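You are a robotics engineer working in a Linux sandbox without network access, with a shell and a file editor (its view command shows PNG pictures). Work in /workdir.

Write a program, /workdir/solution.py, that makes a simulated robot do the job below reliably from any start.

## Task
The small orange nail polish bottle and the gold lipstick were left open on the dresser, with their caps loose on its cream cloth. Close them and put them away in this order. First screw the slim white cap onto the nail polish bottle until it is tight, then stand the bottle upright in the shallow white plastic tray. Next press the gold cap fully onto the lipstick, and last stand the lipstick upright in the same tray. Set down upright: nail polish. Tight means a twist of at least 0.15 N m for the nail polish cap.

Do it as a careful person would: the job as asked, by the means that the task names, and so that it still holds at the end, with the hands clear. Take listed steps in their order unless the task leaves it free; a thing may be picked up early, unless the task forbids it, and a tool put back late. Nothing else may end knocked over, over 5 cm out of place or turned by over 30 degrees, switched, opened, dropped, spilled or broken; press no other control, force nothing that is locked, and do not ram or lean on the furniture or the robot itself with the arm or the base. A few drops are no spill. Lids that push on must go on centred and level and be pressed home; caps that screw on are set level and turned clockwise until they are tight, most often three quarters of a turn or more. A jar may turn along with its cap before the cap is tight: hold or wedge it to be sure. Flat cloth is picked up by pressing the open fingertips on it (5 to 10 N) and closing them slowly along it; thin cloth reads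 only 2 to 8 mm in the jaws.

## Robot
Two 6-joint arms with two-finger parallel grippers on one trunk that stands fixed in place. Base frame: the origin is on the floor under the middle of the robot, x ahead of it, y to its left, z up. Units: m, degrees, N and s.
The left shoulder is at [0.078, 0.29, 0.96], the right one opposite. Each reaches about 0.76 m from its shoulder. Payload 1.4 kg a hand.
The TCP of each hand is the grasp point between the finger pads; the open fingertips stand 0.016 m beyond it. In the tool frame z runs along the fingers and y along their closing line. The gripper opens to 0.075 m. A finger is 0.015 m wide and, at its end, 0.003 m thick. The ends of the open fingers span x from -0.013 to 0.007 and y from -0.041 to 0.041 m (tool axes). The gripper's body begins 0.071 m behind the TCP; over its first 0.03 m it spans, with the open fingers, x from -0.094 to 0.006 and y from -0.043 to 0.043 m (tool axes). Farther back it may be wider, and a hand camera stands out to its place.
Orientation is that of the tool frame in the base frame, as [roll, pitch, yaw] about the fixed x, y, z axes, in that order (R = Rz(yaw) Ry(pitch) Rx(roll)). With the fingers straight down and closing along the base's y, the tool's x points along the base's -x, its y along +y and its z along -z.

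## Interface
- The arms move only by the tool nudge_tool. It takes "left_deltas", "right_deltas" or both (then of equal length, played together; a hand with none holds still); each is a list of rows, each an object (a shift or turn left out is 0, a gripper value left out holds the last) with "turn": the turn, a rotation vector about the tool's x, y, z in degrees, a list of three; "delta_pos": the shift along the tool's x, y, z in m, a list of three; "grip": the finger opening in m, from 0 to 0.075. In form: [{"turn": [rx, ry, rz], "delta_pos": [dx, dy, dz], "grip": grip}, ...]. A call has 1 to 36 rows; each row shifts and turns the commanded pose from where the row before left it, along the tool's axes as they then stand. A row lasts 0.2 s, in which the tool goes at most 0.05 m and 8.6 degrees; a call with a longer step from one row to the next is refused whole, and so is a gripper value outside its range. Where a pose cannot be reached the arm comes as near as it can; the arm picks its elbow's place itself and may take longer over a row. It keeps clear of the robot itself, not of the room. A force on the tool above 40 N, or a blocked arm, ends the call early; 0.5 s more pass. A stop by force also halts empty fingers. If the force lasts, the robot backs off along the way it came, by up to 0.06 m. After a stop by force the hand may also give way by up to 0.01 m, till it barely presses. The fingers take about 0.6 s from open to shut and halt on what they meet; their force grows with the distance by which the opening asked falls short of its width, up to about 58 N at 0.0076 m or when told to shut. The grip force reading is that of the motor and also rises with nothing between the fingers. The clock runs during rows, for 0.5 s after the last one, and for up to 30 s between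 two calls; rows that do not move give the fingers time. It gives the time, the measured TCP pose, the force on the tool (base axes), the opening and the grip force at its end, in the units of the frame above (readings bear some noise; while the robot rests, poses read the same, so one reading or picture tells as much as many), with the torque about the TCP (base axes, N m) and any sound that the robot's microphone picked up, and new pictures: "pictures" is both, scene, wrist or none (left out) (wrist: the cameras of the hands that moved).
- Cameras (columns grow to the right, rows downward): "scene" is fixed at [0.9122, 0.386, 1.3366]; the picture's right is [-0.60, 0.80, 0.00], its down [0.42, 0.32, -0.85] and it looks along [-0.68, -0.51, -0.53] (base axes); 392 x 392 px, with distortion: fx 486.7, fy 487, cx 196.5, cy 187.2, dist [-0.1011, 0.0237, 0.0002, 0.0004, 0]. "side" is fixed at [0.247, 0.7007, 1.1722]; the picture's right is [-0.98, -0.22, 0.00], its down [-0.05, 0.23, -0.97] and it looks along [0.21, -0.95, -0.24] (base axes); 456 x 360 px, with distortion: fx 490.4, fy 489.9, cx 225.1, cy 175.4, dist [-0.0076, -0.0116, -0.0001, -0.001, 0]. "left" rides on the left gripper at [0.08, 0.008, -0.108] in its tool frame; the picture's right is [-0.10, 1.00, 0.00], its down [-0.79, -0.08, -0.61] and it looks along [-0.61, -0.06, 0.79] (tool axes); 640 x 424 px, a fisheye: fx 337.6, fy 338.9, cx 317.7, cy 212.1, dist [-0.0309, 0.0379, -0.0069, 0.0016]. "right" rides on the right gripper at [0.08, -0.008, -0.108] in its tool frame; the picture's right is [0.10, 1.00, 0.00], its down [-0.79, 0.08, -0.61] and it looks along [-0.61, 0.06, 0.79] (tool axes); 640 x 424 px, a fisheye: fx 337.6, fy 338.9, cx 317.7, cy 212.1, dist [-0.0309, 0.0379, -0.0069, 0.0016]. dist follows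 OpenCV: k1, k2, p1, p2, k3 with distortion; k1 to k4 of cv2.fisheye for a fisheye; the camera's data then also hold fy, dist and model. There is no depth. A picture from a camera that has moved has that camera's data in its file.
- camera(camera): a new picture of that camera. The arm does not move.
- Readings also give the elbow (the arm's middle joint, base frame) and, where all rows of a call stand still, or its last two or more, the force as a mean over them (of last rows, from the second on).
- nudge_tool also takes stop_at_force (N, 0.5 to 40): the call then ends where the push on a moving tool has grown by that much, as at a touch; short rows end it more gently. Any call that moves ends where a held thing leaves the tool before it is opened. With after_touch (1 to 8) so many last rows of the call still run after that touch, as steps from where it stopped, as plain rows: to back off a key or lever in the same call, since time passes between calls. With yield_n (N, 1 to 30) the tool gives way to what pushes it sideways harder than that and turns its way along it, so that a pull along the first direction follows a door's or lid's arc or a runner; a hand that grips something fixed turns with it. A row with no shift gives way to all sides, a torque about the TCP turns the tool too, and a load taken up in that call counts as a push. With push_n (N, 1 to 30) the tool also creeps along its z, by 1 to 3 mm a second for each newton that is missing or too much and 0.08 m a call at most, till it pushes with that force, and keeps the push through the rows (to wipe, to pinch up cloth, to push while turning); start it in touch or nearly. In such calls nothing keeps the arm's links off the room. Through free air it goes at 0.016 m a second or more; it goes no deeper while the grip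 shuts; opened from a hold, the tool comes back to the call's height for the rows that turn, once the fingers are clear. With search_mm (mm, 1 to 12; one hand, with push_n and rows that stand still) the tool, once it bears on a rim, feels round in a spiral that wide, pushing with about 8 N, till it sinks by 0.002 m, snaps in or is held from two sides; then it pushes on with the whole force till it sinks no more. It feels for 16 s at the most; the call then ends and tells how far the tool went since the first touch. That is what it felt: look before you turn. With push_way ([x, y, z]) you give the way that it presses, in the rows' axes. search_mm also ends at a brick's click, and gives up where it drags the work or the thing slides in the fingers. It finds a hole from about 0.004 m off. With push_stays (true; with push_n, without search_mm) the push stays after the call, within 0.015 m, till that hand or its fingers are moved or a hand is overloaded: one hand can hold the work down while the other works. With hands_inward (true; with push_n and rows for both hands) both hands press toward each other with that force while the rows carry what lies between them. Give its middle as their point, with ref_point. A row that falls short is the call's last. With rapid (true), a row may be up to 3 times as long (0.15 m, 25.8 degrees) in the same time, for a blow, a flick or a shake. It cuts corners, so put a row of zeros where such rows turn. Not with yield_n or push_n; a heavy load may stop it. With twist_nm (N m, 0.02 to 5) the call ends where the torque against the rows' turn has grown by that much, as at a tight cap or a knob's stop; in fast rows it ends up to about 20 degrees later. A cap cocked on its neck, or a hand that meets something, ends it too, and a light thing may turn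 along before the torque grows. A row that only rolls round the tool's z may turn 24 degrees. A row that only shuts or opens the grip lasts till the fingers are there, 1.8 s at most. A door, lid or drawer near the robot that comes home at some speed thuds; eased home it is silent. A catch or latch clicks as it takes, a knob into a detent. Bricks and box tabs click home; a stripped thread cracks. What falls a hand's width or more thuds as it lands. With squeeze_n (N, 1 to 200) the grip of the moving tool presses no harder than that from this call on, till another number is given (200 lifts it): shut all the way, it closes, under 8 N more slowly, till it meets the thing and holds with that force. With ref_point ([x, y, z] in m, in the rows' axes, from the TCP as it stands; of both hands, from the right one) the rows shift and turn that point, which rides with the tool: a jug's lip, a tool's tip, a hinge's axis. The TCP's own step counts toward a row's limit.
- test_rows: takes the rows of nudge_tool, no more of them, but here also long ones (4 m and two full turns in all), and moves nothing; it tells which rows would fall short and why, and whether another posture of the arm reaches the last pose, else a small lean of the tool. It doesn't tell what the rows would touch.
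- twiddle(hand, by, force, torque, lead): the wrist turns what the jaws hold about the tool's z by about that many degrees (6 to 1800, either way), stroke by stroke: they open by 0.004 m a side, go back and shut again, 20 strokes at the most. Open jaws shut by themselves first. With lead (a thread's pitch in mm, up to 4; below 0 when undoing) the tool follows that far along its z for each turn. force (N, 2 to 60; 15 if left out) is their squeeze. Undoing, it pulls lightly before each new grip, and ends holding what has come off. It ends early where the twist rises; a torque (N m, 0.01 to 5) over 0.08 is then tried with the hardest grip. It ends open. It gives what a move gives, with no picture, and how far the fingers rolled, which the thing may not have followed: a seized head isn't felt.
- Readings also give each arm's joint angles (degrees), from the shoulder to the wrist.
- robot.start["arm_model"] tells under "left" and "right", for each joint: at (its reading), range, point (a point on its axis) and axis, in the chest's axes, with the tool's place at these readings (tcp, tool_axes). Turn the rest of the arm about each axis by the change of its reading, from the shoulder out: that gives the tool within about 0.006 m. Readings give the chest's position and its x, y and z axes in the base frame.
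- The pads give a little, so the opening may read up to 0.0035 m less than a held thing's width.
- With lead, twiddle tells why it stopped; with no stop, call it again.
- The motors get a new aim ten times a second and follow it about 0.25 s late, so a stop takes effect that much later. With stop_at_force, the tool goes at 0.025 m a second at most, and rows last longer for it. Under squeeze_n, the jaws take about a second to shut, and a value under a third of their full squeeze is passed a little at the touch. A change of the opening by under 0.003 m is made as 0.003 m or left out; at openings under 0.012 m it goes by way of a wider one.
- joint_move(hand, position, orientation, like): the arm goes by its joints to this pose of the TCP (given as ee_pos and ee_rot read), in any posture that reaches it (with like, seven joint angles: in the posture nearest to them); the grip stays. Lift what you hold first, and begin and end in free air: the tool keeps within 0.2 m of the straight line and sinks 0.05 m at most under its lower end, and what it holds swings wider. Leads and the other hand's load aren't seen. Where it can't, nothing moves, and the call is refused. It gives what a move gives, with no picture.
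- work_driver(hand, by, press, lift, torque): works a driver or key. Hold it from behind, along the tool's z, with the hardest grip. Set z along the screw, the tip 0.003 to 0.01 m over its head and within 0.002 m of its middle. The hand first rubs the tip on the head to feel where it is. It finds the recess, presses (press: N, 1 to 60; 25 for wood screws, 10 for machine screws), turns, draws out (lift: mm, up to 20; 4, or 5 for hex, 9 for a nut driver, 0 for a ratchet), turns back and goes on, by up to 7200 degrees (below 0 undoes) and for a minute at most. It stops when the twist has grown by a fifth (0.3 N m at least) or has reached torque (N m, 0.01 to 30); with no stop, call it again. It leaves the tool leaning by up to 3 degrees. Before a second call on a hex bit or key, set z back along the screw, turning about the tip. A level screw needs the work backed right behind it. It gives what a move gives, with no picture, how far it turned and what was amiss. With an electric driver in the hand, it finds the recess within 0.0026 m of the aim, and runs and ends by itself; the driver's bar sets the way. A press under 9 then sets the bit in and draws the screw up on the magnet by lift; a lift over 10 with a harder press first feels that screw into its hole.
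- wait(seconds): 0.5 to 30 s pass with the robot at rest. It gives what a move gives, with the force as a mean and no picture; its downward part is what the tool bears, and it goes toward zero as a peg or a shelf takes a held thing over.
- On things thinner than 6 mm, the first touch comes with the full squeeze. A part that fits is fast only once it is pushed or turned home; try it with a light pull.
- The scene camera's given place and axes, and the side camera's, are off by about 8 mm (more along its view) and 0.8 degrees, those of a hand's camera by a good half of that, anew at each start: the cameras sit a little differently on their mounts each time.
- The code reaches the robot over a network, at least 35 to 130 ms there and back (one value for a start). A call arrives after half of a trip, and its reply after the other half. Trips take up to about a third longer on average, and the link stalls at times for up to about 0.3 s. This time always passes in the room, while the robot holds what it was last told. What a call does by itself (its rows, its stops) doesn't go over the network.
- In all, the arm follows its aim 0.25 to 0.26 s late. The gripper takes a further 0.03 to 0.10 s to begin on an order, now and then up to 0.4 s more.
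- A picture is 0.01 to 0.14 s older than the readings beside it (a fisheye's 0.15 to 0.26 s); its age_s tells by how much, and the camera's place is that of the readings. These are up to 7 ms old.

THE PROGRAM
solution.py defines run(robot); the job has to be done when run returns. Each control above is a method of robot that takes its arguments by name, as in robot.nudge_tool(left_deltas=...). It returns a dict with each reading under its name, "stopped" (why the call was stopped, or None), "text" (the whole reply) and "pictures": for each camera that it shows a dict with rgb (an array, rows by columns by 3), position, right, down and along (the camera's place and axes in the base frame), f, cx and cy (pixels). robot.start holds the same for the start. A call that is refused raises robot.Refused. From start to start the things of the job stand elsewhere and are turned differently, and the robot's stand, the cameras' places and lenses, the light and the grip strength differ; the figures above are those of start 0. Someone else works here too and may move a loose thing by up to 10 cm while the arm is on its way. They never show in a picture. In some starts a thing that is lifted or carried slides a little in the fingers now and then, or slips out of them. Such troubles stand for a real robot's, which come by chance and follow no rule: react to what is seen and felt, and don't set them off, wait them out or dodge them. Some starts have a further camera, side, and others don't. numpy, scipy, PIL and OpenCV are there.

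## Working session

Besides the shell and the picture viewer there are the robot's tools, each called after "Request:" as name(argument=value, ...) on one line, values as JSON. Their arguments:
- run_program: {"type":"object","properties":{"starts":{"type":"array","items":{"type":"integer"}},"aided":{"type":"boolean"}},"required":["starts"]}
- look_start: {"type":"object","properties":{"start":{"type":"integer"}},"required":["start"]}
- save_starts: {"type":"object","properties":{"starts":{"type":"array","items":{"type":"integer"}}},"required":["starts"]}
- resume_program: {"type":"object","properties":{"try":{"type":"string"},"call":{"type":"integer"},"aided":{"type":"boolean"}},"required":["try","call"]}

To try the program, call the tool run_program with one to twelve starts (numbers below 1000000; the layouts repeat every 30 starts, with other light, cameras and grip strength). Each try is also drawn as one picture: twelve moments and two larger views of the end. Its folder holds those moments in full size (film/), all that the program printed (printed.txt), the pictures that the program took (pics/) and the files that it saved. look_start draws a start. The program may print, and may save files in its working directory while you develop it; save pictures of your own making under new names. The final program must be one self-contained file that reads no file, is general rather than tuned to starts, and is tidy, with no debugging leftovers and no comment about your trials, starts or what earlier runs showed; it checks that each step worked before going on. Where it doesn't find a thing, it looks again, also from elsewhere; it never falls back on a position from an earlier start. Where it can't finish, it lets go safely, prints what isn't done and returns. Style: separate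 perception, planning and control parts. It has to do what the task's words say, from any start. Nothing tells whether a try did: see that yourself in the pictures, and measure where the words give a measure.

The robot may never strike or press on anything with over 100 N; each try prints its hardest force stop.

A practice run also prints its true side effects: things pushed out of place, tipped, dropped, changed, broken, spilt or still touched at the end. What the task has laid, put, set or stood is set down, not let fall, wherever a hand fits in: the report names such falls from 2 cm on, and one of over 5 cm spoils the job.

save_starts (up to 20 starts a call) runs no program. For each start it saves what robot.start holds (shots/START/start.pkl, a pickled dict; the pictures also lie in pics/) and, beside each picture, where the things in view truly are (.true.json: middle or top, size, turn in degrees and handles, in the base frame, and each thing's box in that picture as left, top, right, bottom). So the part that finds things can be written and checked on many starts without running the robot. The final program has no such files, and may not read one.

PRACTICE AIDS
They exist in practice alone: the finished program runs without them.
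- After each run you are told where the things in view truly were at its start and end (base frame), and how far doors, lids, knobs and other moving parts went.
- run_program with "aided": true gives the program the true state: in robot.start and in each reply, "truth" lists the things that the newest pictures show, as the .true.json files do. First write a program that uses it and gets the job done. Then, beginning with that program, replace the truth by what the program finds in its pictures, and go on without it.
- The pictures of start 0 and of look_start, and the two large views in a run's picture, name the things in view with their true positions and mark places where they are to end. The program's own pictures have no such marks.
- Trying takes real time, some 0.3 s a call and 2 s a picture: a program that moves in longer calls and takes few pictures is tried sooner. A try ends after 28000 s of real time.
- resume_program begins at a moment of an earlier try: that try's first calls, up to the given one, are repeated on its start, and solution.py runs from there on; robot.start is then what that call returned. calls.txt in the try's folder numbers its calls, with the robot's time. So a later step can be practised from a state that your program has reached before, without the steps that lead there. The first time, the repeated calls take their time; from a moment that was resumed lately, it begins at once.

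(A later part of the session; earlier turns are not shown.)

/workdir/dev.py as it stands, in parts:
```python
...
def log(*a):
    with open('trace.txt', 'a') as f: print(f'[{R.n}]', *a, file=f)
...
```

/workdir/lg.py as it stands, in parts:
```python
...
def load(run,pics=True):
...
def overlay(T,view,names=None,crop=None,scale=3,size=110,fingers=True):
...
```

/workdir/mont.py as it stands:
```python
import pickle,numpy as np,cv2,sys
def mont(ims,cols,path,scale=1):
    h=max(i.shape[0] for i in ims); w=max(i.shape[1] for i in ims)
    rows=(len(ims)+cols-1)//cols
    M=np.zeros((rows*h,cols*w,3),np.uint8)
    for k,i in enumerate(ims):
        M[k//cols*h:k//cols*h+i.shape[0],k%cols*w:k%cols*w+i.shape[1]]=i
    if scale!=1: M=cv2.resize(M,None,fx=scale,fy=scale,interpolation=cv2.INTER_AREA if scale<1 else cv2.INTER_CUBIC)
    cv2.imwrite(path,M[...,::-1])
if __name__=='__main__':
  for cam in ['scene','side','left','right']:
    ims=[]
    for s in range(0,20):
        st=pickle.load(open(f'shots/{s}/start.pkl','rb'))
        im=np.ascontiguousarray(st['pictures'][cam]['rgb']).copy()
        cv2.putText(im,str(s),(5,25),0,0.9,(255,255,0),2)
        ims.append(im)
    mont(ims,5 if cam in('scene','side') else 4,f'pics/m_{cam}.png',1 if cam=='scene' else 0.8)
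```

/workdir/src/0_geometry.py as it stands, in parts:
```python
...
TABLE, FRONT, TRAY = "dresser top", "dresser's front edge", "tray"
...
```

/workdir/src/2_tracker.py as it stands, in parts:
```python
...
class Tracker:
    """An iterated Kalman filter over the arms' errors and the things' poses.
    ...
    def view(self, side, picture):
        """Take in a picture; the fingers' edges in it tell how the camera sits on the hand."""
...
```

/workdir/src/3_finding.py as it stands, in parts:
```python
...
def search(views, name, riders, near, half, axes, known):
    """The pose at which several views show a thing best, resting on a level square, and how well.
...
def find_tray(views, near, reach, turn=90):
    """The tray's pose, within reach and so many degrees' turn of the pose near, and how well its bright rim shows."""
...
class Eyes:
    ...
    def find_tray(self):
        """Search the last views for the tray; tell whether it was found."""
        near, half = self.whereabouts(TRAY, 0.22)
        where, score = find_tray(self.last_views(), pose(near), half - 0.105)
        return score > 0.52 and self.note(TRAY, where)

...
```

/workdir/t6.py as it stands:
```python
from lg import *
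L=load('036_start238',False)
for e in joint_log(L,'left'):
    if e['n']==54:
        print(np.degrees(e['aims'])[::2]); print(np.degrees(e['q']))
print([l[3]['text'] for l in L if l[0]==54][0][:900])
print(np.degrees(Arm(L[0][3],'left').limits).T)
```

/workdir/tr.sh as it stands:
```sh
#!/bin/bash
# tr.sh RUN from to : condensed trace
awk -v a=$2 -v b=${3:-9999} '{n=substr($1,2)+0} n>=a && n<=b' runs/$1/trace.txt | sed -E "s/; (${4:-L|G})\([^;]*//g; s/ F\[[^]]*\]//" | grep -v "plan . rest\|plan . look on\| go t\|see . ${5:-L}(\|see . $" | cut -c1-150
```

Request:
run_program(starts=[231,233,236,238,232,200,217,220], aided=true)

```text
start 231: the program ran to its end; ended at 338 s after 226 calls; force stops 0; side effects: none; picture: runs/037_start231/film.png
truly, at the start (base frame, m): nail polish middle [0.579, 0.066, 0.824], turned 121.0 degrees; pod tray top [0.459, -0.06, 0.806], turned 48.0 degrees; lipstick middle [0.64, -0.007, 0.835], turned -42.0 degrees; music box winding key middle [0.473, -0.163, 0.842], turned to -0.0 degrees (shut 0.0, open 360.0); pod tray middle [0.459, -0.06, 0.819], turned 48.0 degrees; music box swan middle [0.547, -0.191, 0.915], turned to 0.1 degrees (shut 0.0, open 360.0); music box middle [0.549, -0.193, 0.835], turned -112.0 degrees; nail polish cap middle [0.644, 0.177, 0.818], turned -42.0 degrees
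truly, at the end (base frame, m): nail polish middle [0.438, -0.09, 0.828], turned 100.0 degrees; pod tray top [0.458, -0.058, 0.806], turned 49.0 degrees; lipstick middle [0.64, -0.007, 0.835], turned -42.0 degrees; nail polish cap middle [0.438, -0.09, 0.859], turned 22.0 degrees; pod tray middle [0.458, -0.058, 0.819], turned 49.0 degrees; music box winding key middle [0.473, -0.163, 0.842], turned to -0.0 degrees (shut 0.0, open 360.0); music box swan middle [0.547, -0.191, 0.915], turned to 0.1 degrees (shut 0.0, open 360.0); music box middle [0.549, -0.193, 0.835], turned -112.0 degrees; silk flower basket middle [0.672, -0.191, 0.961], turned -42.0 degrees; dresser top right drawer middle [0.61, 0.007, 0.623], slid to 0.0 (shut 0.0, open 0.349); lipstick cap middle [0.719, 0.111, 0.824], turned -42.0 degrees; dresser lamp knob middle [0.774, 0.011, 0.82], turned to 0.0 degrees (shut 0.0, open 90.0); lace runner middle [0.791, 0.083, 0.801], turned -42.0 degrees; dresser lamp middle [0.825, -0.033, 1.031], turned -132.0 degrees
truly, parts that move: music box winding key turns from 0 (shut) to 360 (open) degrees: -0 at the start, -0 to -0 on the way, -0 at the end; music box swan turns from 0 (shut) to 360 (open) degrees: 0.1 at the start, 0.1 to 0.1 on the way, 0.1 at the end; dresser lamp knob turns from 0 (shut) to 90 (open) degrees: 0 at the start, 0 to 0 on the way, 0 at the end; dresser top right drawer slides from 0 (shut) to 349 (open) mm: 0 at the start, 0 to 0 on the way, 0 at the end; dresser top left drawer slides from 0 (shut) to 349 (open) mm: 0 at the start, 0 to 0 on the way, 0 at the end
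Trying to screw the white cap tight: stopped in row 14 (left hand): the held thing left the tool; the commanded pose is now the measured one
calls 226 cpu 30

start 233: the program ran to its end; ended at 502 s after 325 calls; force stops 0; side effects: none; picture: runs/037_start233/film.png
truly, at the start (base frame, m): nail polish middle [0.566, 0.075, 0.824], turned -108.0 degrees; pod tray top [0.403, -0.089, 0.806], turned 41.0 degrees; lipstick middle [0.555, -0.012, 0.835], turned -34.0 degrees; pod tray middle [0.403, -0.089, 0.819], turned 41.0 degrees; music box winding key middle [0.452, -0.163, 0.842], turned to -0.0 degrees (shut 0.0, open 360.0); music box swan middle [0.525, -0.194, 0.915], turned to 0.1 degrees (shut 0.0, open 360.0); music box middle [0.526, -0.196, 0.835], turned -114.0 degrees; nail polish cap middle [0.636, 0.17, 0.818], turned -44.0 degrees
truly, at the end (base frame, m): nail polish middle [0.379, -0.12, 0.828], turned -106.0 degrees; pod tray top [0.402, -0.095, 0.806], turned 40.0 degrees; lipstick middle [0.429, -0.074, 0.839], turned -152.0 degrees; nail polish cap middle [0.379, -0.12, 0.859], turned 42.0 degrees; lipstick cap middle [0.429, -0.074, 0.855], turned -176.0 degrees; music box winding key middle [0.452, -0.163, 0.842], turned to 0.0 degrees (shut 0.0, open 360.0); pod tray middle [0.402, -0.095, 0.819], turned 40.0 degrees; music box swan middle [0.525, -0.194, 0.915], turned to 0.1 degrees (shut 0.0, open 360.0); music box middle [0.526, -0.196, 0.835], turned -114.0 degrees
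truly, parts that move: music box winding key turns from 0 (shut) to 360 (open) degrees: -0 at the start, -0 to -0 on the way, 0 at the end; music box swan turns from 0 (shut) to 360 (open) degrees: 0.1 at the start, 0.1 to 0.1 on the way, 0.1 at the end; dresser lamp knob turns from 0 (shut) to 90 (open) degrees: 0 at the start, 0 to 0 on the way, 0 at the end; dresser top right drawer slides from 0 (shut) to 349 (open) mm: 0 at the start, 0 to 0 on the way, 0 at the end
Trying to stand the lipstick in the tray: injected drop
Done.
calls 325 cpu 51

start 236: the program ran to its end; ended at 296 s after 153 calls; force stops 0; side effects: pod tray was pushed out of place; nail polish was dropped, not set down; nail polish was let fall 7 cm into its place; picture: runs/037_start236/film.png
truly, at the start (base frame, m): nail polish middle [0.525, -0.048, 0.824], turned 103.0 degrees; pod tray top [0.391, -0.161, 0.806], turned 42.0 degrees; lipstick middle [0.576, -0.129, 0.835], turned -48.0 degrees; music box winding key middle [0.393, -0.265, 0.842], turned to -0.0 degrees (shut 0.0, open 360.0); pod tray middle [0.391, -0.161, 0.819], turned 42.0 degrees; music box swan middle [0.464, -0.301, 0.915], turned to 0.1 degrees (shut 0.0, open 360.0); music box middle [0.465, -0.303, 0.835], turned -118.0 degrees; silk flower basket middle [0.587, -0.314, 0.961], turned -48.0 degrees; nail polish cap middle [0.6, 0.054, 0.818], turned -48.0 degrees
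truly, at the end (base frame, m): nail polish middle [0.389, -0.201, 0.828], turned 123.0 degrees; pod tray top [0.423, -0.215, 0.806], turned 49.0 degrees; lipstick middle [0.577, -0.129, 0.835], turned -48.0 degrees; nail polish cap middle [0.389, -0.201, 0.862], turned -42.0 degrees; music box winding key middle [0.405, -0.301, 0.842], turned to 0.0 degrees (shut 0.0, open 360.0); pod tray middle [0.423, -0.215, 0.819], turned 49.0 degrees; music box swan middle [0.482, -0.322, 0.915], turned to 0.3 degrees (shut 0.0, open 360.0); music box middle [0.483, -0.324, 0.835], turned -106.0 degrees; silk flower basket middle [0.588, -0.315, 0.961], turned -48.0 degrees
truly, parts that move: music box winding key turns from 0 (shut) to 360 (open) degrees: -0 at the start, -0 to -0 on the way, 0 at the end; music box swan turns from 0 (shut) to 360 (open) degrees: 0.1 at the start, 0.1 to 0.3 on the way, 0.3 at the end; dresser lamp knob turns from 0 (shut) to 90 (open) degrees: 0 at the start, 0 to 0 on the way, 0 at the end; dresser top right drawer slides from 0 (shut) to 349 (open) mm: 0 at the start, 0 to 0 on the way, 0 at the end; dresser top left drawer slides from 0 (shut) to 349 (open) mm: 0 at the start, 0 to 0 on the way, 0 at the end
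Trying to screw the white cap tight: injected drop
Trying to screw the white cap tight: the left hand has met something
Trying to screw the white cap tight: the nail polish bottle is not where it was
Trying to screw the white cap tight: the left hand has met something
Trying to screw the white cap tight: the nail polish bottle is not where it was
Trying to screw the white cap tight: the left hand finds no way to hold the bottle
Trying to screw the white cap tight: the left hand finds no way to hold the bottle
Trying to screw the white cap tight: the left hand finds no way to hold the bottle
Not done: screw the white cap tight; stand the nail polish in the tray; set the gold cap on the lipstick; press the gold cap home; stand the lipstick in the tray.
calls 153 cpu 43

start 238: the program ran to its end; ended at 245 s after 175 calls; force stops 0; side effects: none; picture: runs/037_start238/film.png
truly, at the start (base frame, m): nail polish middle [0.449, 0.04, 0.824], turned -80.0 degrees; pod tray top [0.367, -0.076, 0.806], turned 47.0 degrees; lipstick middle [0.549, -0.026, 0.835], turned -43.0 degrees; music box winding key middle [0.379, -0.179, 0.842], turned to -0.0 degrees (shut 0.0, open 360.0); pod tray middle [0.367, -0.076, 0.819], turned 47.0 degrees; music box swan middle [0.453, -0.208, 0.915], turned to 0.1 degrees (shut 0.0, open 360.0); music box middle [0.454, -0.21, 0.835], turned -113.0 degrees; nail polish cap middle [0.555, 0.159, 0.818], turned -43.0 degrees; lipstick cap middle [0.629, 0.091, 0.824], turned -43.0 degrees; silk flower basket middle [0.577, -0.21, 0.961], turned -43.0 degrees
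truly, at the end (base frame, m): nail polish middle [0.338, -0.111, 0.828], turned -51.0 degrees; pod tray top [0.367, -0.076, 0.806], turned 47.0 degrees; lipstick middle [0.549, -0.026, 0.835], turned -43.0 degrees; nail polish cap middle [0.338, -0.111, 0.859], turned 66.0 degrees; music box winding key middle [0.379, -0.179, 0.842], turned to 0.0 degrees (shut 0.0, open 360.0); pod tray middle [0.367, -0.076, 0.819], turned 47.0 degrees; music box swan middle [0.453, -0.208, 0.915], turned to 0.1 degrees (shut 0.0, open 360.0); music box middle [0.454, -0.21, 0.835], turned -113.0 degrees; silk flower basket middle [0.577, -0.21, 0.961], turned -43.0 degrees; dresser top right drawer middle [0.518, -0.011, 0.623], slid to 0.0 (shut 0.0, open 0.349); lipstick cap middle [0.629, 0.091, 0.824], turned -43.0 degrees; dresser lamp knob middle [0.683, -0.009, 0.82], turned to 0.0 degrees (shut 0.0, open 90.0); lace runner middle [0.701, 0.062, 0.801], turned -43.0 degrees; dresser lamp middle [0.733, -0.055, 1.031], turned -133.0 degrees
truly, parts that move: music box winding key turns from 0 (shut) to 360 (open) degrees: -0 at the start, -0 to -0 on the way, 0 at the end; music box swan turns from 0 (shut) to 360 (open) degrees: 0.1 at the start, 0.1 to 0.1 on the way, 0.1 at the end; dresser lamp knob turns from 0 (shut) to 90 (open) degrees: 0 at the start, 0 to 0 on the way, 0 at the end; dresser top right drawer slides from 0 (shut) to 349 (open) mm: 0 at the start, 0 to 0 on the way, 0 at the end; dresser top left drawer slides from 0 (shut) to 349 (open) mm: 0 at the start, 0 to 0 on the way, 0 at the end
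Trying to screw the white cap tight: the left hand is held back
calls 175 cpu 23

start 232: the program ran to its end; ended at 430 s after 277 calls; force stops 0; side effects: none; picture: runs/037_start232/film.png
truly, at the start (base frame, m): nail polish middle [0.488, 0.12, 0.824], turned -47.0 degrees; pod tray top [0.39, -0.028, 0.806], turned 49.0 degrees; lipstick middle [0.537, 0.031, 0.835], turned 101.0 degrees; music box winding key middle [0.406, -0.131, 0.842], turned to -0.0 degrees (shut 0.0, open 360.0); pod tray middle [0.39, -0.028, 0.819], turned 49.0 degrees; music box swan middle [0.48, -0.158, 0.915], turned to 0.1 degrees (shut 0.0, open 360.0); music box middle [0.482, -0.159, 0.835], turned -111.0 degrees; nail polish cap middle [0.57, 0.213, 0.818], turned -41.0 degrees; lipstick cap middle [0.646, 0.147, 0.824], turned -41.0 degrees; silk flower basket middle [0.605, -0.155, 0.961], turned -41.0 degrees
truly, at the end (base frame, m): nail polish middle [0.37, -0.056, 0.828], turned -30.0 degrees; pod tray top [0.39, -0.028, 0.806], turned 49.0 degrees; lipstick middle [0.418, -0.003, 0.839], turned 95.0 degrees; nail polish cap middle [0.37, -0.056, 0.859], turned 59.0 degrees; music box winding key middle [0.406, -0.131, 0.842], turned to 0.0 degrees (shut 0.0, open 360.0); music box swan middle [0.48, -0.158, 0.915], turned to 0.1 degrees (shut 0.0, open 360.0); music box middle [0.482, -0.159, 0.835], turned -111.0 degrees; pod tray middle [0.39, -0.028, 0.819], turned 49.0 degrees; lipstick cap middle [0.418, -0.003, 0.855], turned -60.0 degrees; silk flower basket middle [0.605, -0.155, 0.961], turned -41.0 degrees
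truly, parts that move: music box winding key turns from 0 (shut) to 360 (open) degrees: -0 at the start, -0 to -0 on the way, 0 at the end; music box swan turns from 0 (shut) to 360 (open) degrees: 0.1 at the start, 0.1 to 0.1 on the way, 0.1 at the end; dresser lamp knob turns from 0 (shut) to 90 (open) degrees: 0 at the start, 0 to 0 on the way, 0 at the end; dresser top right drawer slides from 0 (shut) to 349 (open) mm: 0 at the start, 0 to 0 on the way, 0 at the end
Trying to stand the lipstick in the tray: injected drop
Done.
calls 277 cpu 40

start 200: the program ran to its end; ended at 655 s after 387 calls; force stops 0; side effects: none; picture: runs/037_start200/film.png
truly, at the start (base frame, m): nail polish middle [0.465, 0.028, 0.824], turned 36.0 degrees; pod tray top [0.372, -0.116, 0.806], turned 45.0 degrees; lipstick middle [0.541, -0.058, 0.835], turned -77.0 degrees; pod tray middle [0.372, -0.116, 0.819], turned 45.0 degrees; music box winding key middle [0.379, -0.219, 0.842], turned to -0.0 degrees (shut 0.0, open 360.0); music box swan middle [0.451, -0.253, 0.915], turned to 0.1 degrees (shut 0.0, open 360.0); music box middle [0.453, -0.254, 0.835], turned -115.0 degrees; nail polish cap middle [0.572, 0.108, 0.818], turned -45.0 degrees; lipstick cap middle [0.642, 0.037, 0.824], turned -45.0 degrees; silk flower basket middle [0.576, -0.26, 0.961], turned -45.0 degrees
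truly, at the end (base frame, m): nail polish middle [0.352, -0.142, 0.828], turned 17.0 degrees; pod tray top [0.373, -0.117, 0.806], turned 45.0 degrees; lipstick middle [0.402, -0.094, 0.839], turned -91.0 degrees; nail polish cap middle [0.352, -0.142, 0.859], turned 9.0 degrees; music box winding key middle [0.379, -0.22, 0.842], turned to -0.0 degrees (shut 0.0, open 360.0); music box swan middle [0.452, -0.253, 0.915], turned to 0.1 degrees (shut 0.0, open 360.0); lipstick cap middle [0.402, -0.094, 0.855], turned -100.0 degrees; pod tray middle [0.373, -0.117, 0.819], turned 45.0 degrees; music box middle [0.453, -0.255, 0.835], turned -115.0 degrees; silk flower basket middle [0.576, -0.26, 0.961], turned -45.0 degrees
truly, parts that move: music box winding key turns from 0 (shut) to 360 (open) degrees: -0 at the start, -0 to -0 on the way, -0 at the end; music box swan turns from 0 (shut) to 360 (open) degrees: 0.1 at the start, 0.1 to 0.1 on the way, 0.1 at the end; dresser lamp knob turns from 0 (shut) to 90 (open) degrees: 0 at the start, 0 to 0 on the way, 0 at the end; dresser top right drawer slides from 0 (shut) to 349 (open) mm: 0 at the start, 0 to 0 on the way, 0 at the end; dresser top left drawer slides from 0 (shut) to 349 (open) mm: 0 at the start, 0 to 0 on the way, 0 at the end
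Trying to stand the nail polish in the tray: stopped in row 13 (right hand): the held thing left the tool; the commanded pose is now the measured one
Done.
calls 387 cpu 77

start 217: the program ran to its end; ended at 424 s after 279 calls; force stops 0; side effects: none; picture: runs/037_start217/film.png
truly, at the start (base frame, m): nail polish middle [0.504, 0.094, 0.824], turned -174.0 degrees; pod tray top [0.388, -0.049, 0.806], turned 48.0 degrees; lipstick middle [0.532, 0.001, 0.835], turned 139.0 degrees; pod tray middle [0.388, -0.049, 0.819], turned 48.0 degrees; music box winding key middle [0.402, -0.151, 0.842], turned to -0.0 degrees (shut 0.0, open 360.0); music box swan middle [0.476, -0.18, 0.915], turned to 0.1 degrees (shut 0.0, open 360.0); music box middle [0.477, -0.182, 0.835], turned -112.0 degrees; silk flower basket middle [0.6, -0.18, 0.961], turned -42.0 degrees; nail polish cap middle [0.574, 0.188, 0.818], turned -42.0 degrees
truly, at the end (base frame, m): nail polish middle [0.369, -0.074, 0.828], turned -159.0 degrees; pod tray top [0.388, -0.049, 0.806], turned 48.0 degrees; lipstick middle [0.414, -0.025, 0.839], turned 127.0 degrees; nail polish cap middle [0.369, -0.074, 0.859], turned 55.0 degrees; music box winding key middle [0.402, -0.151, 0.842], turned to -0.0 degrees (shut 0.0, open 360.0); music box swan middle [0.476, -0.18, 0.915], turned to 0.1 degrees (shut 0.0, open 360.0); pod tray middle [0.388, -0.049, 0.819], turned 48.0 degrees; lipstick cap middle [0.414, -0.025, 0.855], turned -67.0 degrees; music box middle [0.477, -0.182, 0.835], turned -112.0 degrees; silk flower basket middle [0.6, -0.18, 0.961], turned -42.0 degrees
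truly, parts that move: music box winding key turns from 0 (shut) to 360 (open) degrees: -0 at the start, -0 to -0 on the way, -0 at the end; music box swan turns from 0 (shut) to 360 (open) degrees: 0.1 at the start, 0.1 to 0.1 on the way, 0.1 at the end; dresser lamp knob turns from 0 (shut) to 90 (open) degrees: 0 at the start, 0 to 0 on the way, 0 at the end; dresser top right drawer slides from 0 (shut) to 349 (open) mm: 0 at the start, 0 to 0 on the way, 0 at the end
Done.
calls 279 cpu 33

start 220: the program ran to its end; ended at 358 s after 246 calls; force stops 0; side effects: none; picture: runs/037_start220/film.png
truly, at the start (base frame, m): nail polish middle [0.493, 0.047, 0.824], turned 39.0 degrees; pod tray top [0.4, -0.107, 0.806], turned 50.0 degrees; lipstick middle [0.556, -0.039, 0.835], turned -54.0 degrees; pod tray middle [0.4, -0.107, 0.819], turned 50.0 degrees; music box winding key middle [0.417, -0.209, 0.842], turned to -0.0 degrees (shut 0.0, open 360.0); music box swan middle [0.492, -0.235, 0.915], turned to 0.1 degrees (shut 0.0, open 360.0); music box middle [0.493, -0.237, 0.835], turned -110.0 degrees; nail polish cap middle [0.576, 0.136, 0.818], turned -40.0 degrees; lipstick cap middle [0.653, 0.072, 0.824], turned -40.0 degrees; silk flower basket middle [0.616, -0.23, 0.961], turned -40.0 degrees
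truly, at the end (base frame, m): nail polish middle [0.378, -0.14, 0.828], turned 61.0 degrees; pod tray top [0.4, -0.107, 0.806], turned 50.0 degrees; lipstick middle [0.426, -0.083, 0.839], turned -65.0 degrees; nail polish cap middle [0.378, -0.14, 0.859], turned 65.0 degrees; music box winding key middle [0.417, -0.209, 0.842], turned to -0.0 degrees (shut 0.0, open 360.0); lipstick cap middle [0.426, -0.083, 0.855], turned -64.0 degrees; pod tray middle [0.4, -0.107, 0.819], turned 50.0 degrees; music box swan middle [0.492, -0.235, 0.915], turned to 0.1 degrees (shut 0.0, open 360.0); music box middle [0.494, -0.237, 0.835], turned -110.0 degrees; silk flower basket middle [0.616, -0.23, 0.961], turned -40.0 degrees
truly, parts that move: music box winding key turns from 0 (shut) to 360 (open) degrees: -0 at the start, -0 to -0 on the way, -0 at the end; music box swan turns from 0 (shut) to 360 (open) degrees: 0.1 at the start, 0.1 to 0.1 on the way, 0.1 at the end; dresser lamp knob turns from 0 (shut) to 90 (open) degrees: 0 at the start, 0 to 0 on the way, 0 at the end; dresser top right drawer slides from 0 (shut) to 349 (open) mm: 0 at the start, 0 to 0 on the way, 0 at the end; dresser top left drawer slides from 0 (shut) to 349 (open) mm: 0 at the start, 0 to 0 on the way, 0 at the end
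Done.
calls 246 cpu 33
```

```bash
cd /workdir && n=$(grep -m1 INJECTED runs/037_start236/trace.txt | tr -d '[' | cut -d']' -f1); ./tr.sh 037_start236 $((n-4)) $((n+50)) | head -90; sed -i "s/036_start238/037_start238/" t6.py; grep -m2 "== get_clear" runs/037_start238/trace.txt
```

```text
[67] r grip t104.8 (440 -125 899 az36 p45)  w0.0296
[71] INJECTED DROP ('nail polish bottle', 'left', 0, 0.95, 0, 0)
[71] == get_clear cpu 13
[73] r grip t118.8 (225 -205 1001 az30 p15)  w0.0751
[73] == get_clear cpu 14
[74] l grip t119.6 (373 -139 883 az-62 p87)  w0.0
[75] l grip t120.7 (374 -139 883 az-61 p87)  w0.0118
[78] l grip t128.8 (223 206 1002 az-30 p16)  w0.0747
[78] == screw cpu 14
[85]    tray 1 0.74 [ 399. -165.  795.] ([0.39, -0.161, 0.819], 85)
[85]    search B 3 0.81 [ 368. -144.  818.] az0 tilt0 true [[0.358, -0.143, 0.828], 0, 85]
[85]    see r B(0.75) 366 -146 822/0 d8,-3,-6/0; W(0.66) 366 -146 857/0 d8,-3,-5/0
[85]    plan l hold the bottle (364 -139 815 az-72 p85) crowd 3.34 [10.3 15.7 -0.8  1.4  4.4  4.8]
[86]    plan l take the nail polish bottle (366 -146 820 az-53 p35) crowd 0.86 [ 9.5 16.   0.1  1.1  3.6  4.7  2.6]
[87] l grip t151.9 (225 203 999 az-30 p14)  w0.0518
[89]    see l B(0.88) 366 -146 822/0 d8,-3,-6/0; W(0.83) 366 -147 857/0 d8,-4,-5/0
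[92] l settle t163.9 (356 -134 850 az-53 p35) err [-0.  -0.8  4.5] w0.0518
[93]    see l B(0.63) 366 -148 822/0 d5,-1,-6/0; W(1.04) 366 -148 857/0 d5,-1,-5/0
[94] == get_clear cpu 22
[95] == get_clear cpu 22
[99] l grip t177.4 (226 204 1001 az-30 p15)  w0.0747
[99] == screw cpu 23
[99]    plan l hold the bottle (364 -141 815 az-72 p85) crowd 3.31 [10.2 15.7 -0.8  1.4  4.4  4.9]
[100]    plan l take the nail polish bottle (366 -148 821 az-47 p35) crowd 0.96 [ 9.4 15.9  0.   1.1  3.6  4.2  2.3]
[101] l grip t180.8 (226 204 1002 az-30 p15)  w0.0518
[103]    see l B(0.02) 366 -148 822/0 d-11,24,-6/0; W(0.18) 366 -148 857/0 d-11,24,-5/0
[104]    see l B(0.03) 366 -148 822/0 d-11,24,-6/0; W(0.31) 366 -148 857/0 d-11,24,-5/0
[104] == get_clear cpu 25
[104]    route 2 [11.  20.2 26.5 10.1  7.1 23.7  3.1  7.3  0.5] ['B', 'L', 'G', 'W', 'tray', 'dres']
[105] == get_clear cpu 25
[108] l grip t197.7 (225 205 1001 az-30 p16)  w0.0747
[108] == screw cpu 26
[115]    tray 1 0.56 [ 392. -168.  795.] ([0.411, -0.185, 0.819], 115)
[115]    search B 3 0.77 [ 387. -175.  818.] az0 tilt0 true [[0.377, -0.172, 0.828], 0, 115]
[115]    see r B(0.54) 384 -177 822/0 d7,-5,-6/0; W(0.78) 384 -177 857/0 d7,-5,-5/0
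[115]    plan l hold the bottle (381 -171 815 az-64 p85) crowd 2.80 [ 9.4 15.5 -0.7  1.4  3.1  4.3]
[116]    plan l take the nail polish bottle (384 -177 821 az-56 p43) crowd 0.01 [ 9.2 15.6  0.9  1.2  2.7  5.6  2.7]
[117] l grip t220.4 (224 205 997 az-30 p14)  w0.0518
[119]    see l B(0.22) 384 -177 823/0 d7,-5,-5/0; W(0.95) 384 -177 857/0 d7,-5,-5/0
[121] l settle t229.1 (371 -158 845 az-56 p43) err [-1.2  2.   2. ] w0.0518
[62] == get_clear cpu 13
[64] == get_clear cpu 13
```

```bash
cd /workdir && cat > t8.py <<'EOF'
import pickle,glob,numpy as np,re
seen=set(); starts=set()
for f in sorted(glob.glob('runs/*/log.pkl')):
    try: L=pickle.load(open(f,'rb'))
    except Exception as e: continue
    s=int(re.search(r'start(\d+)',f).group(1)) if 'start' in f else -1
    last={}
    if len(L)>60 and L[0][3].get('truth'): starts.add(s)
    for i,(n,name,kw,o) in enumerate(L):
        for t in o.get('truth') or []:
            if 'centre' not in t or t['name'] not in ('nail polish','nail polish cap','lipstick','lipstick cap','pod tray'): continue
            c=np.array(t['centre']); k=t['name']
            if k in last and np.linalg.norm(c-last[k][0])>0.012:
                j=last[k][1]
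                d=min(np.linalg.norm(np.array(e[3][h+'_ee_pos'])-last[k][0]) for e in L[j:i+1] for h in ('left','right') if h+'_ee_pos' in e[3])
                if d>(0.045 if k!='pod tray' else 0.12) and (s,k) not in seen:
                    seen.add((s,k)); print(f.split('/')[1],k,L[j][0],n,'moved',((c-last[k][0])*1e3).round(),'hand %.0f'%(d*1e3))
            last[k]=(c,i)
print(len(starts))
EOF
python3 t8.py; sed -i 's/==54/==62/g' t6.py; python3 t6.py | head -24
```

```text
[[ 14.57  44.68 129.75 -75.31  24.9   -9.69]
 [ 14.21  47.11 129.72 -84.57  24.22  -3.17]
 [ 13.89  42.44 130.68 -88.    23.9    3.36]
 [ 13.96  38.52 131.62 -88.    24.36   6.23]
 [ 16.83  37.73 132.2  -88.    25.39   5.92]
 [ 23.66  36.1  134.46 -88.    27.98   5.17]]
[ 14.07  40.08 131.24 -86.66  24.37   4.94]
t: 90.9
left_ee_pos: [0.4389, 0.0471, 0.898]
left_ee_rot: [-2.2, 87.8, -82.0]
left_ft_force: [1.8, -0.3, -2.1]
left_torque: [0.03, 0.0, 0.01]
left_width: 0.0281
left_grip_force: 56.1
left_joint angles: [14.1, 40.1, 0.0, 131.2, -86.7, 24.3, 5.0]
left_elbow: [0.244, 0.254, 1.1621]
left hand out of reach, approached as far as the arm can: row 6 (row 6: joint 4 at its end (1 is at the shoulder); short by 0.006 m and 2.0 degrees)
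right_ee_pos: [0.2792, -0.0615, 0.9977]
right_ee_rot: [178.5, 19.6, -167.0]
right_ft_force: [0.3, 1.3, -1.6]
right_torque: [-0.03, -0.04, 0.04]
right_width: 0.0303
right_grip_force: 0.1
right_joint angles: [48.3, 3.5, 0.0, 96.5, 62.9, 100.0, 33.6]Traceback (most recent call last):
  File "/workdir/t8.py", line 9, in <module>
    for i,(n,name,kw,o) in enumerate(L):
          ^^^^^^^^^^^^^
ValueError: too many values to unpack (expected 4)
```

```bash
cd /workdir && sed -i 's/^    last={}$/    last={}\n    if len(L[0])!=4 or not isinstance(L[0][3],dict): continue/' t8.py && python3 t8.py; grep -c INJECTED runs/037_start238/trace.txt
```

```text
006_start0 nail polish cap 29 30 moved [ 0.  0. 59.] hand 65
012_start0 nail polish 75 76 moved [-2.  0. 51.] hand 49
015_start0 lipstick cap 30 31 moved [-1.  0. 84.] hand 96
023_start1 nail polish cap 24 25 moved [-116. -105.   54.] hand 174
023_start2 nail polish cap 26 27 moved [-104.  -96.   58.] hand 164
025_start1 nail polish 125 126 moved [  5. -55. -25.] hand 59
025_start1 lipstick cap 146 147 moved [ -89. -108.   71.] hand 169
025_start11 nail polish cap 25 26 moved [ -57. -105.   43.] hand 130
025_start11 nail polish 152 153 moved [ -8. -39. -30.] hand 48
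025_start11 lipstick cap 176 177 moved [ -76. -116.   74.] hand 160
025_start11 lipstick 205 206 moved [-158.  -24.   22.] hand 164
025_start13 nail polish cap 27 28 moved [-141. -119.   45.] hand 189
025_start13 nail polish 114 115 moved [  0. -67. -22.] hand 79
025_start13 lipstick cap 139 140 moved [ -84. -112.   70.] hand 159
025_start13 lipstick 188 189 moved [-159.  -16.   19.] hand 163
025_start2 nail polish 136 137 moved [  2. -49. -23.] hand 56
025_start2 lipstick cap 160 161 moved [-116. -135.   71.] hand 206
025_start2 lipstick 188 189 moved [-109.  -17.   23.] hand 129
025_start22 nail polish cap 26 27 moved [-80. -91.  42.] hand 134
025_start22 nail polish 121 122 moved [ -64. -125.  -28.] hand 135
025_start22 lipstick cap 146 147 moved [-106. -116.   76.] hand 183
025_start3 nail polish cap 27 28 moved [-130. -102.   46.] hand 183
025_start3 nail polish 127 128 moved [ -3. -52. -19.] hand 68
025_start3 lipstick cap 153 154 moved [ -96. -105.   67.] hand 171
025_start3 lipstick 250 251 moved [-171.    7.   21.] hand 181
025_start7 nail polish cap 26 27 moved [-72. -92.  43.] hand 129
025_start7 nail polish 129 130 moved [-10. -59. -21.] hand 67
025_start7 lipstick cap 154 155 moved [-116. -122.   73.] hand 190
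026_start0 lipstick 336 337 moved [-163.  -48.   10.] hand 178
026_start104 nail polish cap 25 26 moved [ -74. -103.   51.] hand 135
026_start115 nail polish cap 29 30 moved [ -64. -108.   47.] hand 140
026_start115 nail polish 141 142 moved [ 18. -35. -21.] hand 49
026_start115 lipstick cap 168 169 moved [-121. -157.   74.] hand 216
026_start115 lipstick 201 202 moved [-99.  -1.  18.] hand 109
026_start7 lipstick 220 221 moved [-122.  -24.   13.] hand 129
027_start104 nail polish 169 170 moved [  7. -46. -15.] hand 53
027_start104 lipstick cap 196 197 moved [ -89. -109.   80.] hand 167
027_start104 lipstick 224 225 moved [-160.  -14.   29.] hand 164
027_start128 nail polish cap 27 28 moved [-92. -89.  49.] hand 139
027_start128 nail polish 153 154 moved [-27. -45. -25.] hand 53
027_start128 lipstick cap 180 181 moved [-127.  -96.   78.] hand 181
027_start128 lipstick 227 228 moved [-154.  -16.   28.] hand 161
027_start129 nail polish cap 24 25 moved [ 1.  0. 18.] hand 48
027_start130 nail polish cap 26 27 moved [-85. -87.  46.] hand 133
027_start132 nail polish cap 27 28 moved [-126.  -92.   48.] hand 181
027_start132 nail polish 152 153 moved [ -1. -50.  -8.] hand 60
027_start132 lipstick cap 173 174 moved [ 0.  0. 26.] hand 59
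027_start132 lipstick 211 212 moved [-162.    4.   15.] hand 178
027_start135 nail polish cap 25 26 moved [-130. -120.   49.] hand 194
027_start135 nail polish 159 160 moved [ 29. -23.  -9.] hand 49
027_start135 lipstick cap 184 185 moved [ -77. -113.   74.] hand 171
027_start135 lipstick 240 241 moved [-80. -71.  25.] hand 128
027_start137 nail polish cap 26 27 moved [-133. -103.   51.] hand 167
027_start137 nail polish 185 186 moved [ -2. -49. -11.] hand 56
027_start137 lipstick cap 212 213 moved [-96. -99.  69.] hand 145
027_start137 lipstick 273 274 moved [-164.    1.   28.] hand 160
027_start138 nail polish cap 28 29 moved [-87. -92.  43.] hand 135
027_start138 nail polish 134 135 moved [ 19. -35.  -7.] hand 49
027_start138 lipstick cap 158 159 moved [-124. -111.   79.] hand 187
027_start138 lipstick 212 213 moved [-124.  -20.   39.] hand 141
027_start139 nail polish cap 26 27 moved [-139. -104.   47.] hand 187
027_start139 nail polish 164 165 moved [ -50. -117.   20.] hand 142
027_start139 lipstick cap 193 194 moved [-92. -90.  77.] hand 163
027_start139 lipstick 222 223 moved [-204.  -90.   27.] hand 236
028_start129 nail polish 176 177 moved [ 21. -17.  10.] hand 57
028_start129 lipstick cap 199 200 moved [-3.  1. 13.] hand 52
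028_start129 lipstick 237 238 moved [-152.  -32.   45.] hand 194
028_start130 nail polish 187 188 moved [ 13. -26.  -2.] hand 47
028_start130 lipstick cap 213 214 moved [ -94. -109.   77.] hand 169
028_start130 lipstick 243 244 moved [-136.  -41.   47.] hand 160
028_start141 nail polish cap 28 29 moved [ -65. -110.   47.] hand 136
028_start141 nail polish 165 166 moved [ 11. -48.  -1.] hand 55
028_start141 lipstick cap 194 195 moved [ -77. -114.   70.] hand 151
028_start141 lipstick 287 288 moved [-158.  -32.   46.] hand 163
028_start143 nail polish cap 27 28 moved [-70. -93.  47.] hand 137
028_start143 nail polish 175 176 moved [-10. -45.  17.] hand 69
028_start143 lipstick cap 202 203 moved [-148. -111.   72.] hand 212
028_start143 lipstick 237 238 moved [-34.  18. -25.] hand 52
028_start144 nail polish cap 28 29 moved [ -84. -102.   51.] hand 145
028_start144 nail polish 163 164 moved [  0. -49.  16.] hand 74
028_start144 lipstick cap 187 188 moved [ -86. -109.   78.] hand 165
028_start144 lipstick 235 236 moved [-197.  -57.   42.] hand 217
028_start146 nail polish cap 32 33 moved [-74. -99.  50.] hand 125
028_start146 nail polish 151 152 moved [ -2. -41.  -1.] hand 51
028_start146 lipstick cap 178 179 moved [ -91. -105.   79.] hand 150
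028_start147 nail polish cap 28 29 moved [-112. -116.   44.] hand 173
028_start147 nail polish 227 228 moved [ 13. -34.  11.] hand 60
028_start147 lipstick cap 254 255 moved [ -78. -117.   71.] hand 168
028_start147 lipstick 332 333 moved [-159.  -26.   46.] hand 180
029_start140 nail polish cap 23 24 moved [ 1.  0. 18.] hand 58
029_start140 nail polish 51 52 moved [-4.  2. 15.] hand 49
029_start140 lipstick cap 205 206 moved [ 0.  1. 15.] hand 64
029_start140 lipstick 245 246 moved [-60.  47.   0.] hand 67
029_start146 lipstick 227 228 moved [-158.   -8.   40.] hand 156
029_start148 nail polish cap 25 26 moved [-108. -116.   45.] hand 174
029_start149 nail polish cap 28 29 moved [ -99. -103.   47.] hand 148
029_start149 nail polish 168 169 moved [  0. -51.   7.] hand 59
029_start149 lipstick cap 196 197 moved [ -85. -107.   79.] hand 160
029_start149 lipstick 260 261 moved [-80. -75.  41.] hand 123
029_start150 nail polish cap 24 25 moved [-107.  -83.   52.] hand 153
029_start150 nail polish 159 160 moved [ -8. -44.  -1.] hand 65
029_start150 lipstick cap 184 185 moved [-99. -88.  77.] hand 164
029_start150 lipstick 213 214 moved [-164.  -48.   38.] hand 186
029_start151 nail polish cap 28 29 moved [-114. -109.   49.] hand 174
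029_start151 nail polish 198 199 moved [  2. -53.  -4.] hand 64
029_start151 lipstick cap 221 222 moved [ -85. -109.   80.] hand 173
029_start151 lipstick 252 253 moved [-154.  -10.   40.] hand 173
029_start152 nail polish cap 29 30 moved [-98. -96.  50.] hand 157
029_start152 nail polish 160 161 moved [ 16. -32.   0.] hand 53
029_start152 lipstick cap 188 189 moved [-117. -136.   70.] hand 208
029_start152 lipstick 252 253 moved [-65. -80.  36.] hand 130
029_start153 nail polish cap 25 26 moved [-130. -103.   53.] hand 185
029_start153 nail polish 192 193 moved [-16. -65.   3.] hand 72
029_start153 lipstick cap 219 220 moved [ -97. -103.   74.] hand 174
029_start153 lipstick 260 261 moved [-158.    0.   41.] hand 177
029_start154 nail polish cap 25 26 moved [-114. -123.   47.] hand 183
029_start154 nail polish 198 199 moved [  3. -52.  12.] hand 69
029_start154 lipstick cap 226 227 moved [ -78. -118.   76.] hand 173
029_start154 lipstick 257 258 moved [-155.  -28.   40.] hand 178
029_start155 nail polish cap 28 29 moved [-127.  -89.   52.] hand 169
029_start155 nail polish 201 202 moved [-24. -66.  13.] hand 82
029_start155 lipstick cap 229 230 moved [-120.  -89.   76.] hand 178
029_start155 lipstick 308 309 moved [-139.  -14.   46.] hand 161
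029_start156 nail polish cap 27 28 moved [-133.  -94.   46.] hand 179
029_start156 nail polish 170 171 moved [ -3. -50.   0.] hand 58
029_start156 lipstick cap 194 195 moved [-102.  -77.   73.] hand 163
029_start156 lipstick 227 228 moved [-143.  -44.   38.] hand 172
029_start157 nail polish cap 28 29 moved [-74. -93.  47.] hand 132
029_start157 nail polish 178 179 moved [ 13. -37.  14.] hand 71
029_start157 lipstick cap 203 204 moved [-114. -118.   73.] hand 184
029_start157 lipstick 263 264 moved [-72. -86.  37.] hand 129
031_start200 nail polish cap 23 24 moved [-1.  0. 16.] hand 52
031_start200 nail polish 60 61 moved [-2.  1. 16.] hand 50
031_start200 lipstick cap 232 233 moved [-1.  1. 13.] hand 60
031_start200 lipstick 292 293 moved [-1.  0. 15.] hand 64
031_start201 nail polish cap 24 25 moved [ -65. -108.   52.] hand 135
031_start201 nail polish 169 170 moved [ 35. -24.  -8.] hand 47
031_start201 lipstick cap 203 204 moved [ -60. -106.   35.] hand 124
031_start201 lipstick 261 262 moved [-151.  -26.   47.] hand 150
031_start202 nail polish cap 25 26 moved [-83. -94.  51.] hand 141
031_start202 nail polish 260 261 moved [ 18. -39.   2.] hand 64
031_start202 lipstick cap 289 290 moved [-106. -116.   76.] hand 184
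031_start202 lipstick 325 326 moved [-121.  -32.   38.] hand 142
031_start213 nail polish cap 27 28 moved [-47. -36.  24.] hand 74
031_start213 nail polish 205 206 moved [  2. -52.   4.] hand 63
031_start213 lipstick cap 233 234 moved [ -95. -102.   77.] hand 177
031_start213 lipstick 330 331 moved [-155.    1.   44.] hand 178
031_start214 nail polish cap 26 27 moved [-100. -113.   71.] hand 177
031_start214 nail polish 234 235 moved [  3. -49.  15.] hand 74
031_start214 lipstick cap 259 260 moved [ -76. -117.   77.] hand 172
031_start214 lipstick 292 293 moved [-157.  -28.   43.] hand 181
031_start215 nail polish cap 26 27 moved [-126.  -88.   52.] hand 168
031_start215 nail polish 157 158 moved [ -6. -46.  15.] hand 66
031_start215 lipstick cap 184 185 moved [-24.  11.  39.] hand 60
031_start215 lipstick 251 252 moved [-131.  -16.   44.] hand 154
031_start216 nail polish cap 23 24 moved [-127.  -93.   49.] hand 176
031_start216 nail polish 181 182 moved [  1. -47.   0.] hand 56
031_start216 lipstick cap 209 210 moved [-45.  22.  76.] hand 109
031_start216 lipstick 291 292 moved [-141.  -49.   43.] hand 174
031_start217 nail polish cap 28 29 moved [-70. -94.  46.] hand 130
031_start217 nail polish 187 188 moved [ 35. -75. -31.] hand 74
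031_start218 nail polish cap 25 26 moved [-86. -89.  58.] hand 138
031_start218 nail polish 166 167 moved [-14. -41.  16.] hand 69
031_start218 lipstick cap 190 191 moved [-123.  -99.   77.] hand 179
031_start218 lipstick 251 252 moved [-40. -25.  68.] hand 104
031_start219 nail polish cap 25 26 moved [ 1.  0. 22.] hand 52
031_start220 nail polish cap 26 27 moved [-84. -91.  51.] hand 138
031_start220 nail polish 86 87 moved [-4.  3. 38.] hand 51
034_start221 nail polish cap 26 27 moved [ -53. -106.   45.] hand 128
034_start221 nail polish 218 219 moved [  5. -47.  -2.] hand 65
034_start222 nail polish cap 25 26 moved [-121.  -97.   48.] hand 178
034_start223 nail polish cap 28 29 moved [-134. -122.   49.] hand 189
034_start223 nail polish 246 247 moved [ 35. -25.   4.] hand 64
034_start224 nail polish cap 28 29 moved [ -70. -108.   49.] hand 138
034_start224 nail polish 186 187 moved [ -6. -61. -12.] hand 61
034_start225 nail polish cap 27 28 moved [-122. -121.   49.] hand 188
034_start225 nail polish 197 198 moved [ 25. -23.  13.] hand 49
034_start226 nail polish cap 27 28 moved [-123. -104.   52.] hand 177
034_start226 nail polish 202 203 moved [ -1. -47.  -4.] hand 47
035_start222 nail polish 174 175 moved [-3.  0. 38.] hand 50
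035_start227 nail polish cap 25 26 moved [-129. -105.   45.] hand 163
035_start227 nail polish 208 209 moved [ 1.  1. 37.] hand 45
035_start228 nail polish cap 26 27 moved [-78. -95.  48.] hand 132
035_start228 nail polish 222 223 moved [-2. -2. 43.] hand 46
035_start229 nail polish cap 27 28 moved [-130. -106.   48.] hand 181
035_start229 nail polish 232 233 moved [-7.  4. 15.] hand 54
035_start230 nail polish cap 24 25 moved [-4.  2. 20.] hand 56
035_start230 nail polish 52 53 moved [-4.  1. 16.] hand 50
035_start231 nail polish cap 27 28 moved [ -58. -109.   51.] hand 133
035_start231 nail polish 105 106 moved [-3. -1. 38.] hand 52
035_start232 nail polish cap 25 26 moved [-74. -90.  46.] hand 130
035_start232 lipstick cap 183 184 moved [-100. -121.   71.] hand 180
035_start232 lipstick 222 223 moved [-64.  11.  61.] hand 109
035_start233 nail polish cap 25 26 moved [-63. -99.  51.] hand 140
035_start233 nail polish 174 175 moved [ -4. -39.   0.] hand 48
035_start233 lipstick cap 198 199 moved [-140. -115.   73.] hand 210
035_start233 lipstick 227 228 moved [-36.  12.  70.] hand 114
035_start233 pod tray 265 266 moved [-22.  76.   1.] hand 141
0Traceback (most recent call last):
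  File "/workdir/t8.py", line 16, in <module>
    d=min(np.linalg.norm(np.array(e[3][h+'_ee_pos'])-last[k][0]) for e in L[j:i+1] for h in ('left','right') if h+'_ee_pos' in e[3])
ValueError: min() iterable argument is empty
```

```bash
cd /workdir && cat > t8.py <<'EOF'
import pickle,glob,numpy as np,re
seen=set(); starts=set()
for f in sorted(glob.glob('runs/*/log.pkl')):
    try: L=pickle.load(open(f,'rb'))
    except Exception as e: continue
    if len(L[0])!=4 or not isinstance(L[0][3],dict): continue
    s=int(re.search(r'start(\d+)',f).group(1)) if 'start' in f else -1
    last={}; near={}
    if len(L)>60 and L[0][3].get('truth'): starts.add(s)
    for i,(n,name,kw,o) in enumerate(L):
        if 'left_ee_pos' in o: H=np.array([o['left_ee_pos'],o['right_ee_pos']])
        for k in last: near[k]=min(near[k],np.linalg.norm(H-last[k][0],axis=1).min())
        for t in o.get('truth') or []:
            if 'centre' not in t or t['name'] not in ('nail polish','nail polish cap','lipstick','lipstick cap','pod tray'): continue
            c=np.array(t['centre']); k=t['name']
            if k in last and np.linalg.norm(c-last[k][0])>0.012 and near[k]>(0.06 if k!='pod tray' else 0.12) and (s,k) not in seen:
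                seen.add((s,k)); print(f.split('/')[1],k,last[k][1],n,'moved',((c-last[k][0])*1e3).round(),'hand %.0f'%(near[k]*1e3))
            last[k]=(c,n); near[k]=np.linalg.norm(H-c,axis=1).min()
print(len(starts))
EOF
python3 t8.py 2>&1 | tail -20
```

```text
023_start0 nail polish 119 120 moved [-16.  14.   0.] hand 83
025_start13 nail polish 188 189 moved [-48. -33.   0.] hand 90
025_start13 nail polish cap 188 189 moved [-48. -33.   0.] hand 77
027_start137 nail polish cap 64 65 moved [-110.  -74.   42.] hand 61
028_start146 nail polish cap 68 69 moved [-158.  -95.   41.] hand 67
029_start140 lipstick 245 246 moved [-60.  47.   0.] hand 67
031_start200 lipstick 292 293 moved [-1.  0. 15.] hand 64
033_start220 nail polish 112 113 moved [132. 161.  27.] hand 89
033_start220 nail polish cap 112 113 moved [105. 182.  62.] hand 96
035_start233 nail polish 265 266 moved [-19.  72.   1.] hand 170
035_start233 pod tray 265 266 moved [-22.  76.   1.] hand 141
035_start233 nail polish cap 265 266 moved [-22.  74.   1.] hand 165
036_start236 nail polish cap 58 59 moved [-159.  -91.   54.] hand 64
63
```

```bash
cd /workdir && awk '{n=substr($1,2)+0} n>=184 && n<=190' runs/025_start13/trace.txt | cut -c1-170; echo; awk '{n=substr($1,2)+0} n>=261 && n<=267' runs/035_start233/trace.txt | cut -c1-170; grep -il "someone\|moved by" runs/*/*.txt | head
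```

```text
[185] !! snap None
[186] press True Fz [9.5, 13.2, 14.3, -0.1]
[186] == stow_lipstick cpu 24
[186]    plan l bring the lipstick to its place (439 -93 870 az-46 p47) crowd 0.00 [2.4 2.4 2.1 1.8 2.4 8.4]
[186]    plan r look on (297 -177 951 az27 p30) crowd 0.00 [ 6.7  5.9  5.9 17.3  2.3  7.6  1.9]
[187] r go t307.0 (297 -179 953 az27 p31) err [-0.4 -1.8  2.6] F[0.4, 1.6, -2.5] w0.0746
[188]    see r B(0.78) 388 -141 822/0 d14,3,-6/0; L(0.99) 594 -68 829/0 d11,8,-6/2; G(0.72) 594 -68 845/0 d11,8,-6/2; W(0.54) 388 -141 854/0 d14,3,-5/0
[188]    tray 1 0.69 [ 410. -114.  796.] ([0.399, -0.118, 0.819], 188)
[188]    plan l bring the lipstick to its place (436 -89 870 az-46 p47) crowd 0.00 [2.5 2.6 2.1 1.8 2.6 8.3 1.8]
[188]    route 2 [ 3.2  3.2 -0.1  0.4 -1.2  8.9  2.1] ['B', 'W', 'tray', 'dres']
[189] l go t311.6 (436 -88 878 az-46 p47) err [-0.   0.8 -2.1] F[3.9, -2.2, -1.4] w0.0185
[190]    see l B(0.00) 388 -141 822/0 d62,36,-6/0; L(0.98) 435 -88 851/1 d11,4,-3/2; G(0.54) 435 -88 867/1 d10,4,-3/2; W(-0.00) 388 -141 854/0 d62,36,-5/0

[262] r settle t402.3 (455 23 819 az150 p0) err [-0.3  1.6  0.6] F[-1.8, -1.5, 0.2] w0.0316
[263] r grip t403.5 (457 24 819 az150 p1)  F[0.9, 1.0, 0.0] w0.0188
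[264]    see r B(0.70) 369 -117 826/0 d-9,-3,-2/0; L(0.99) 465 18 810/89 d-11,-2,-2/90; G(0.56) 452 26 810/89 d-10,-2,-2/90; W(1.02) 369 -117 857/0 d-9,-3,-2/0
[265]    plan r bring the lipstick to its place (506 61 851 az-12 p89) crowd 0.00 [8.  8.4 1.  1.3 4.2 4.3 4.2]
[265]    route 3 [ 1.8  1.7 -0.4  0.7  0.6  4.8  3.3] ['B', 'W', 'tray', 'dres']
[267] r go t417.1 (501 65 862 az-11 p88) err [-5.7  3.7 -3.9] F[-3.8, -3.0, 1.9] w0.0185
```

```bash
cd /workdir && cat > t9.py <<'EOF'
from lg import *
from mont import mont
import time
st=pickle.load(open('shots/26/start.pkl','rb'))
L=load('037_start236'); by={l[0]:l for l in L}
ims=[];vs=[]
for n in (111,113,115):
    o=by[n][3]; (side,p),=o['pictures'].items(); T=Tracker(st); T.__dict__.update(o['tracker']); v=T.view(side,p); vs.append(v)
    ims.append(overlay(T,v,crop=(320,212),scale=0.8,size=640))
    w,s=find_tray([v],T[TRAY],0.014,5); print(n,s,w[:3,3]*1e3)
    t=time.time(); w,s=find_tray([v],T[TRAY],0.06,15); print(n,s,w[:3,3]*1e3,time.time()-t)
t=time.time(); w,s=find_tray(vs,T[TRAY],0.115); print(s,w[:3,3]*1e3,time.time()-t)
mont(ims,3,'pics/a.png')
EOF
OMP_NUM_THREADS=1 python3 t9.py
```

```text
111 0.39063114 [ 400.23 -173.91  794.52]
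111 0.6315755 [ 416.57 -189.54  794.57] 0.015246152877807617
113 0.50921434 [ 386.4  -161.82  794.46]
113 0.7661769 [ 417.75 -190.83  794.56] 0.015156269073486328
115 0.5564358 [ 391.55 -167.84  794.56]
115 0.76837206 [ 419.07 -192.2   794.64] 0.014935016632080078
0.81948644 [ 417.55 -190.9   794.64] 0.22825884819030762
```

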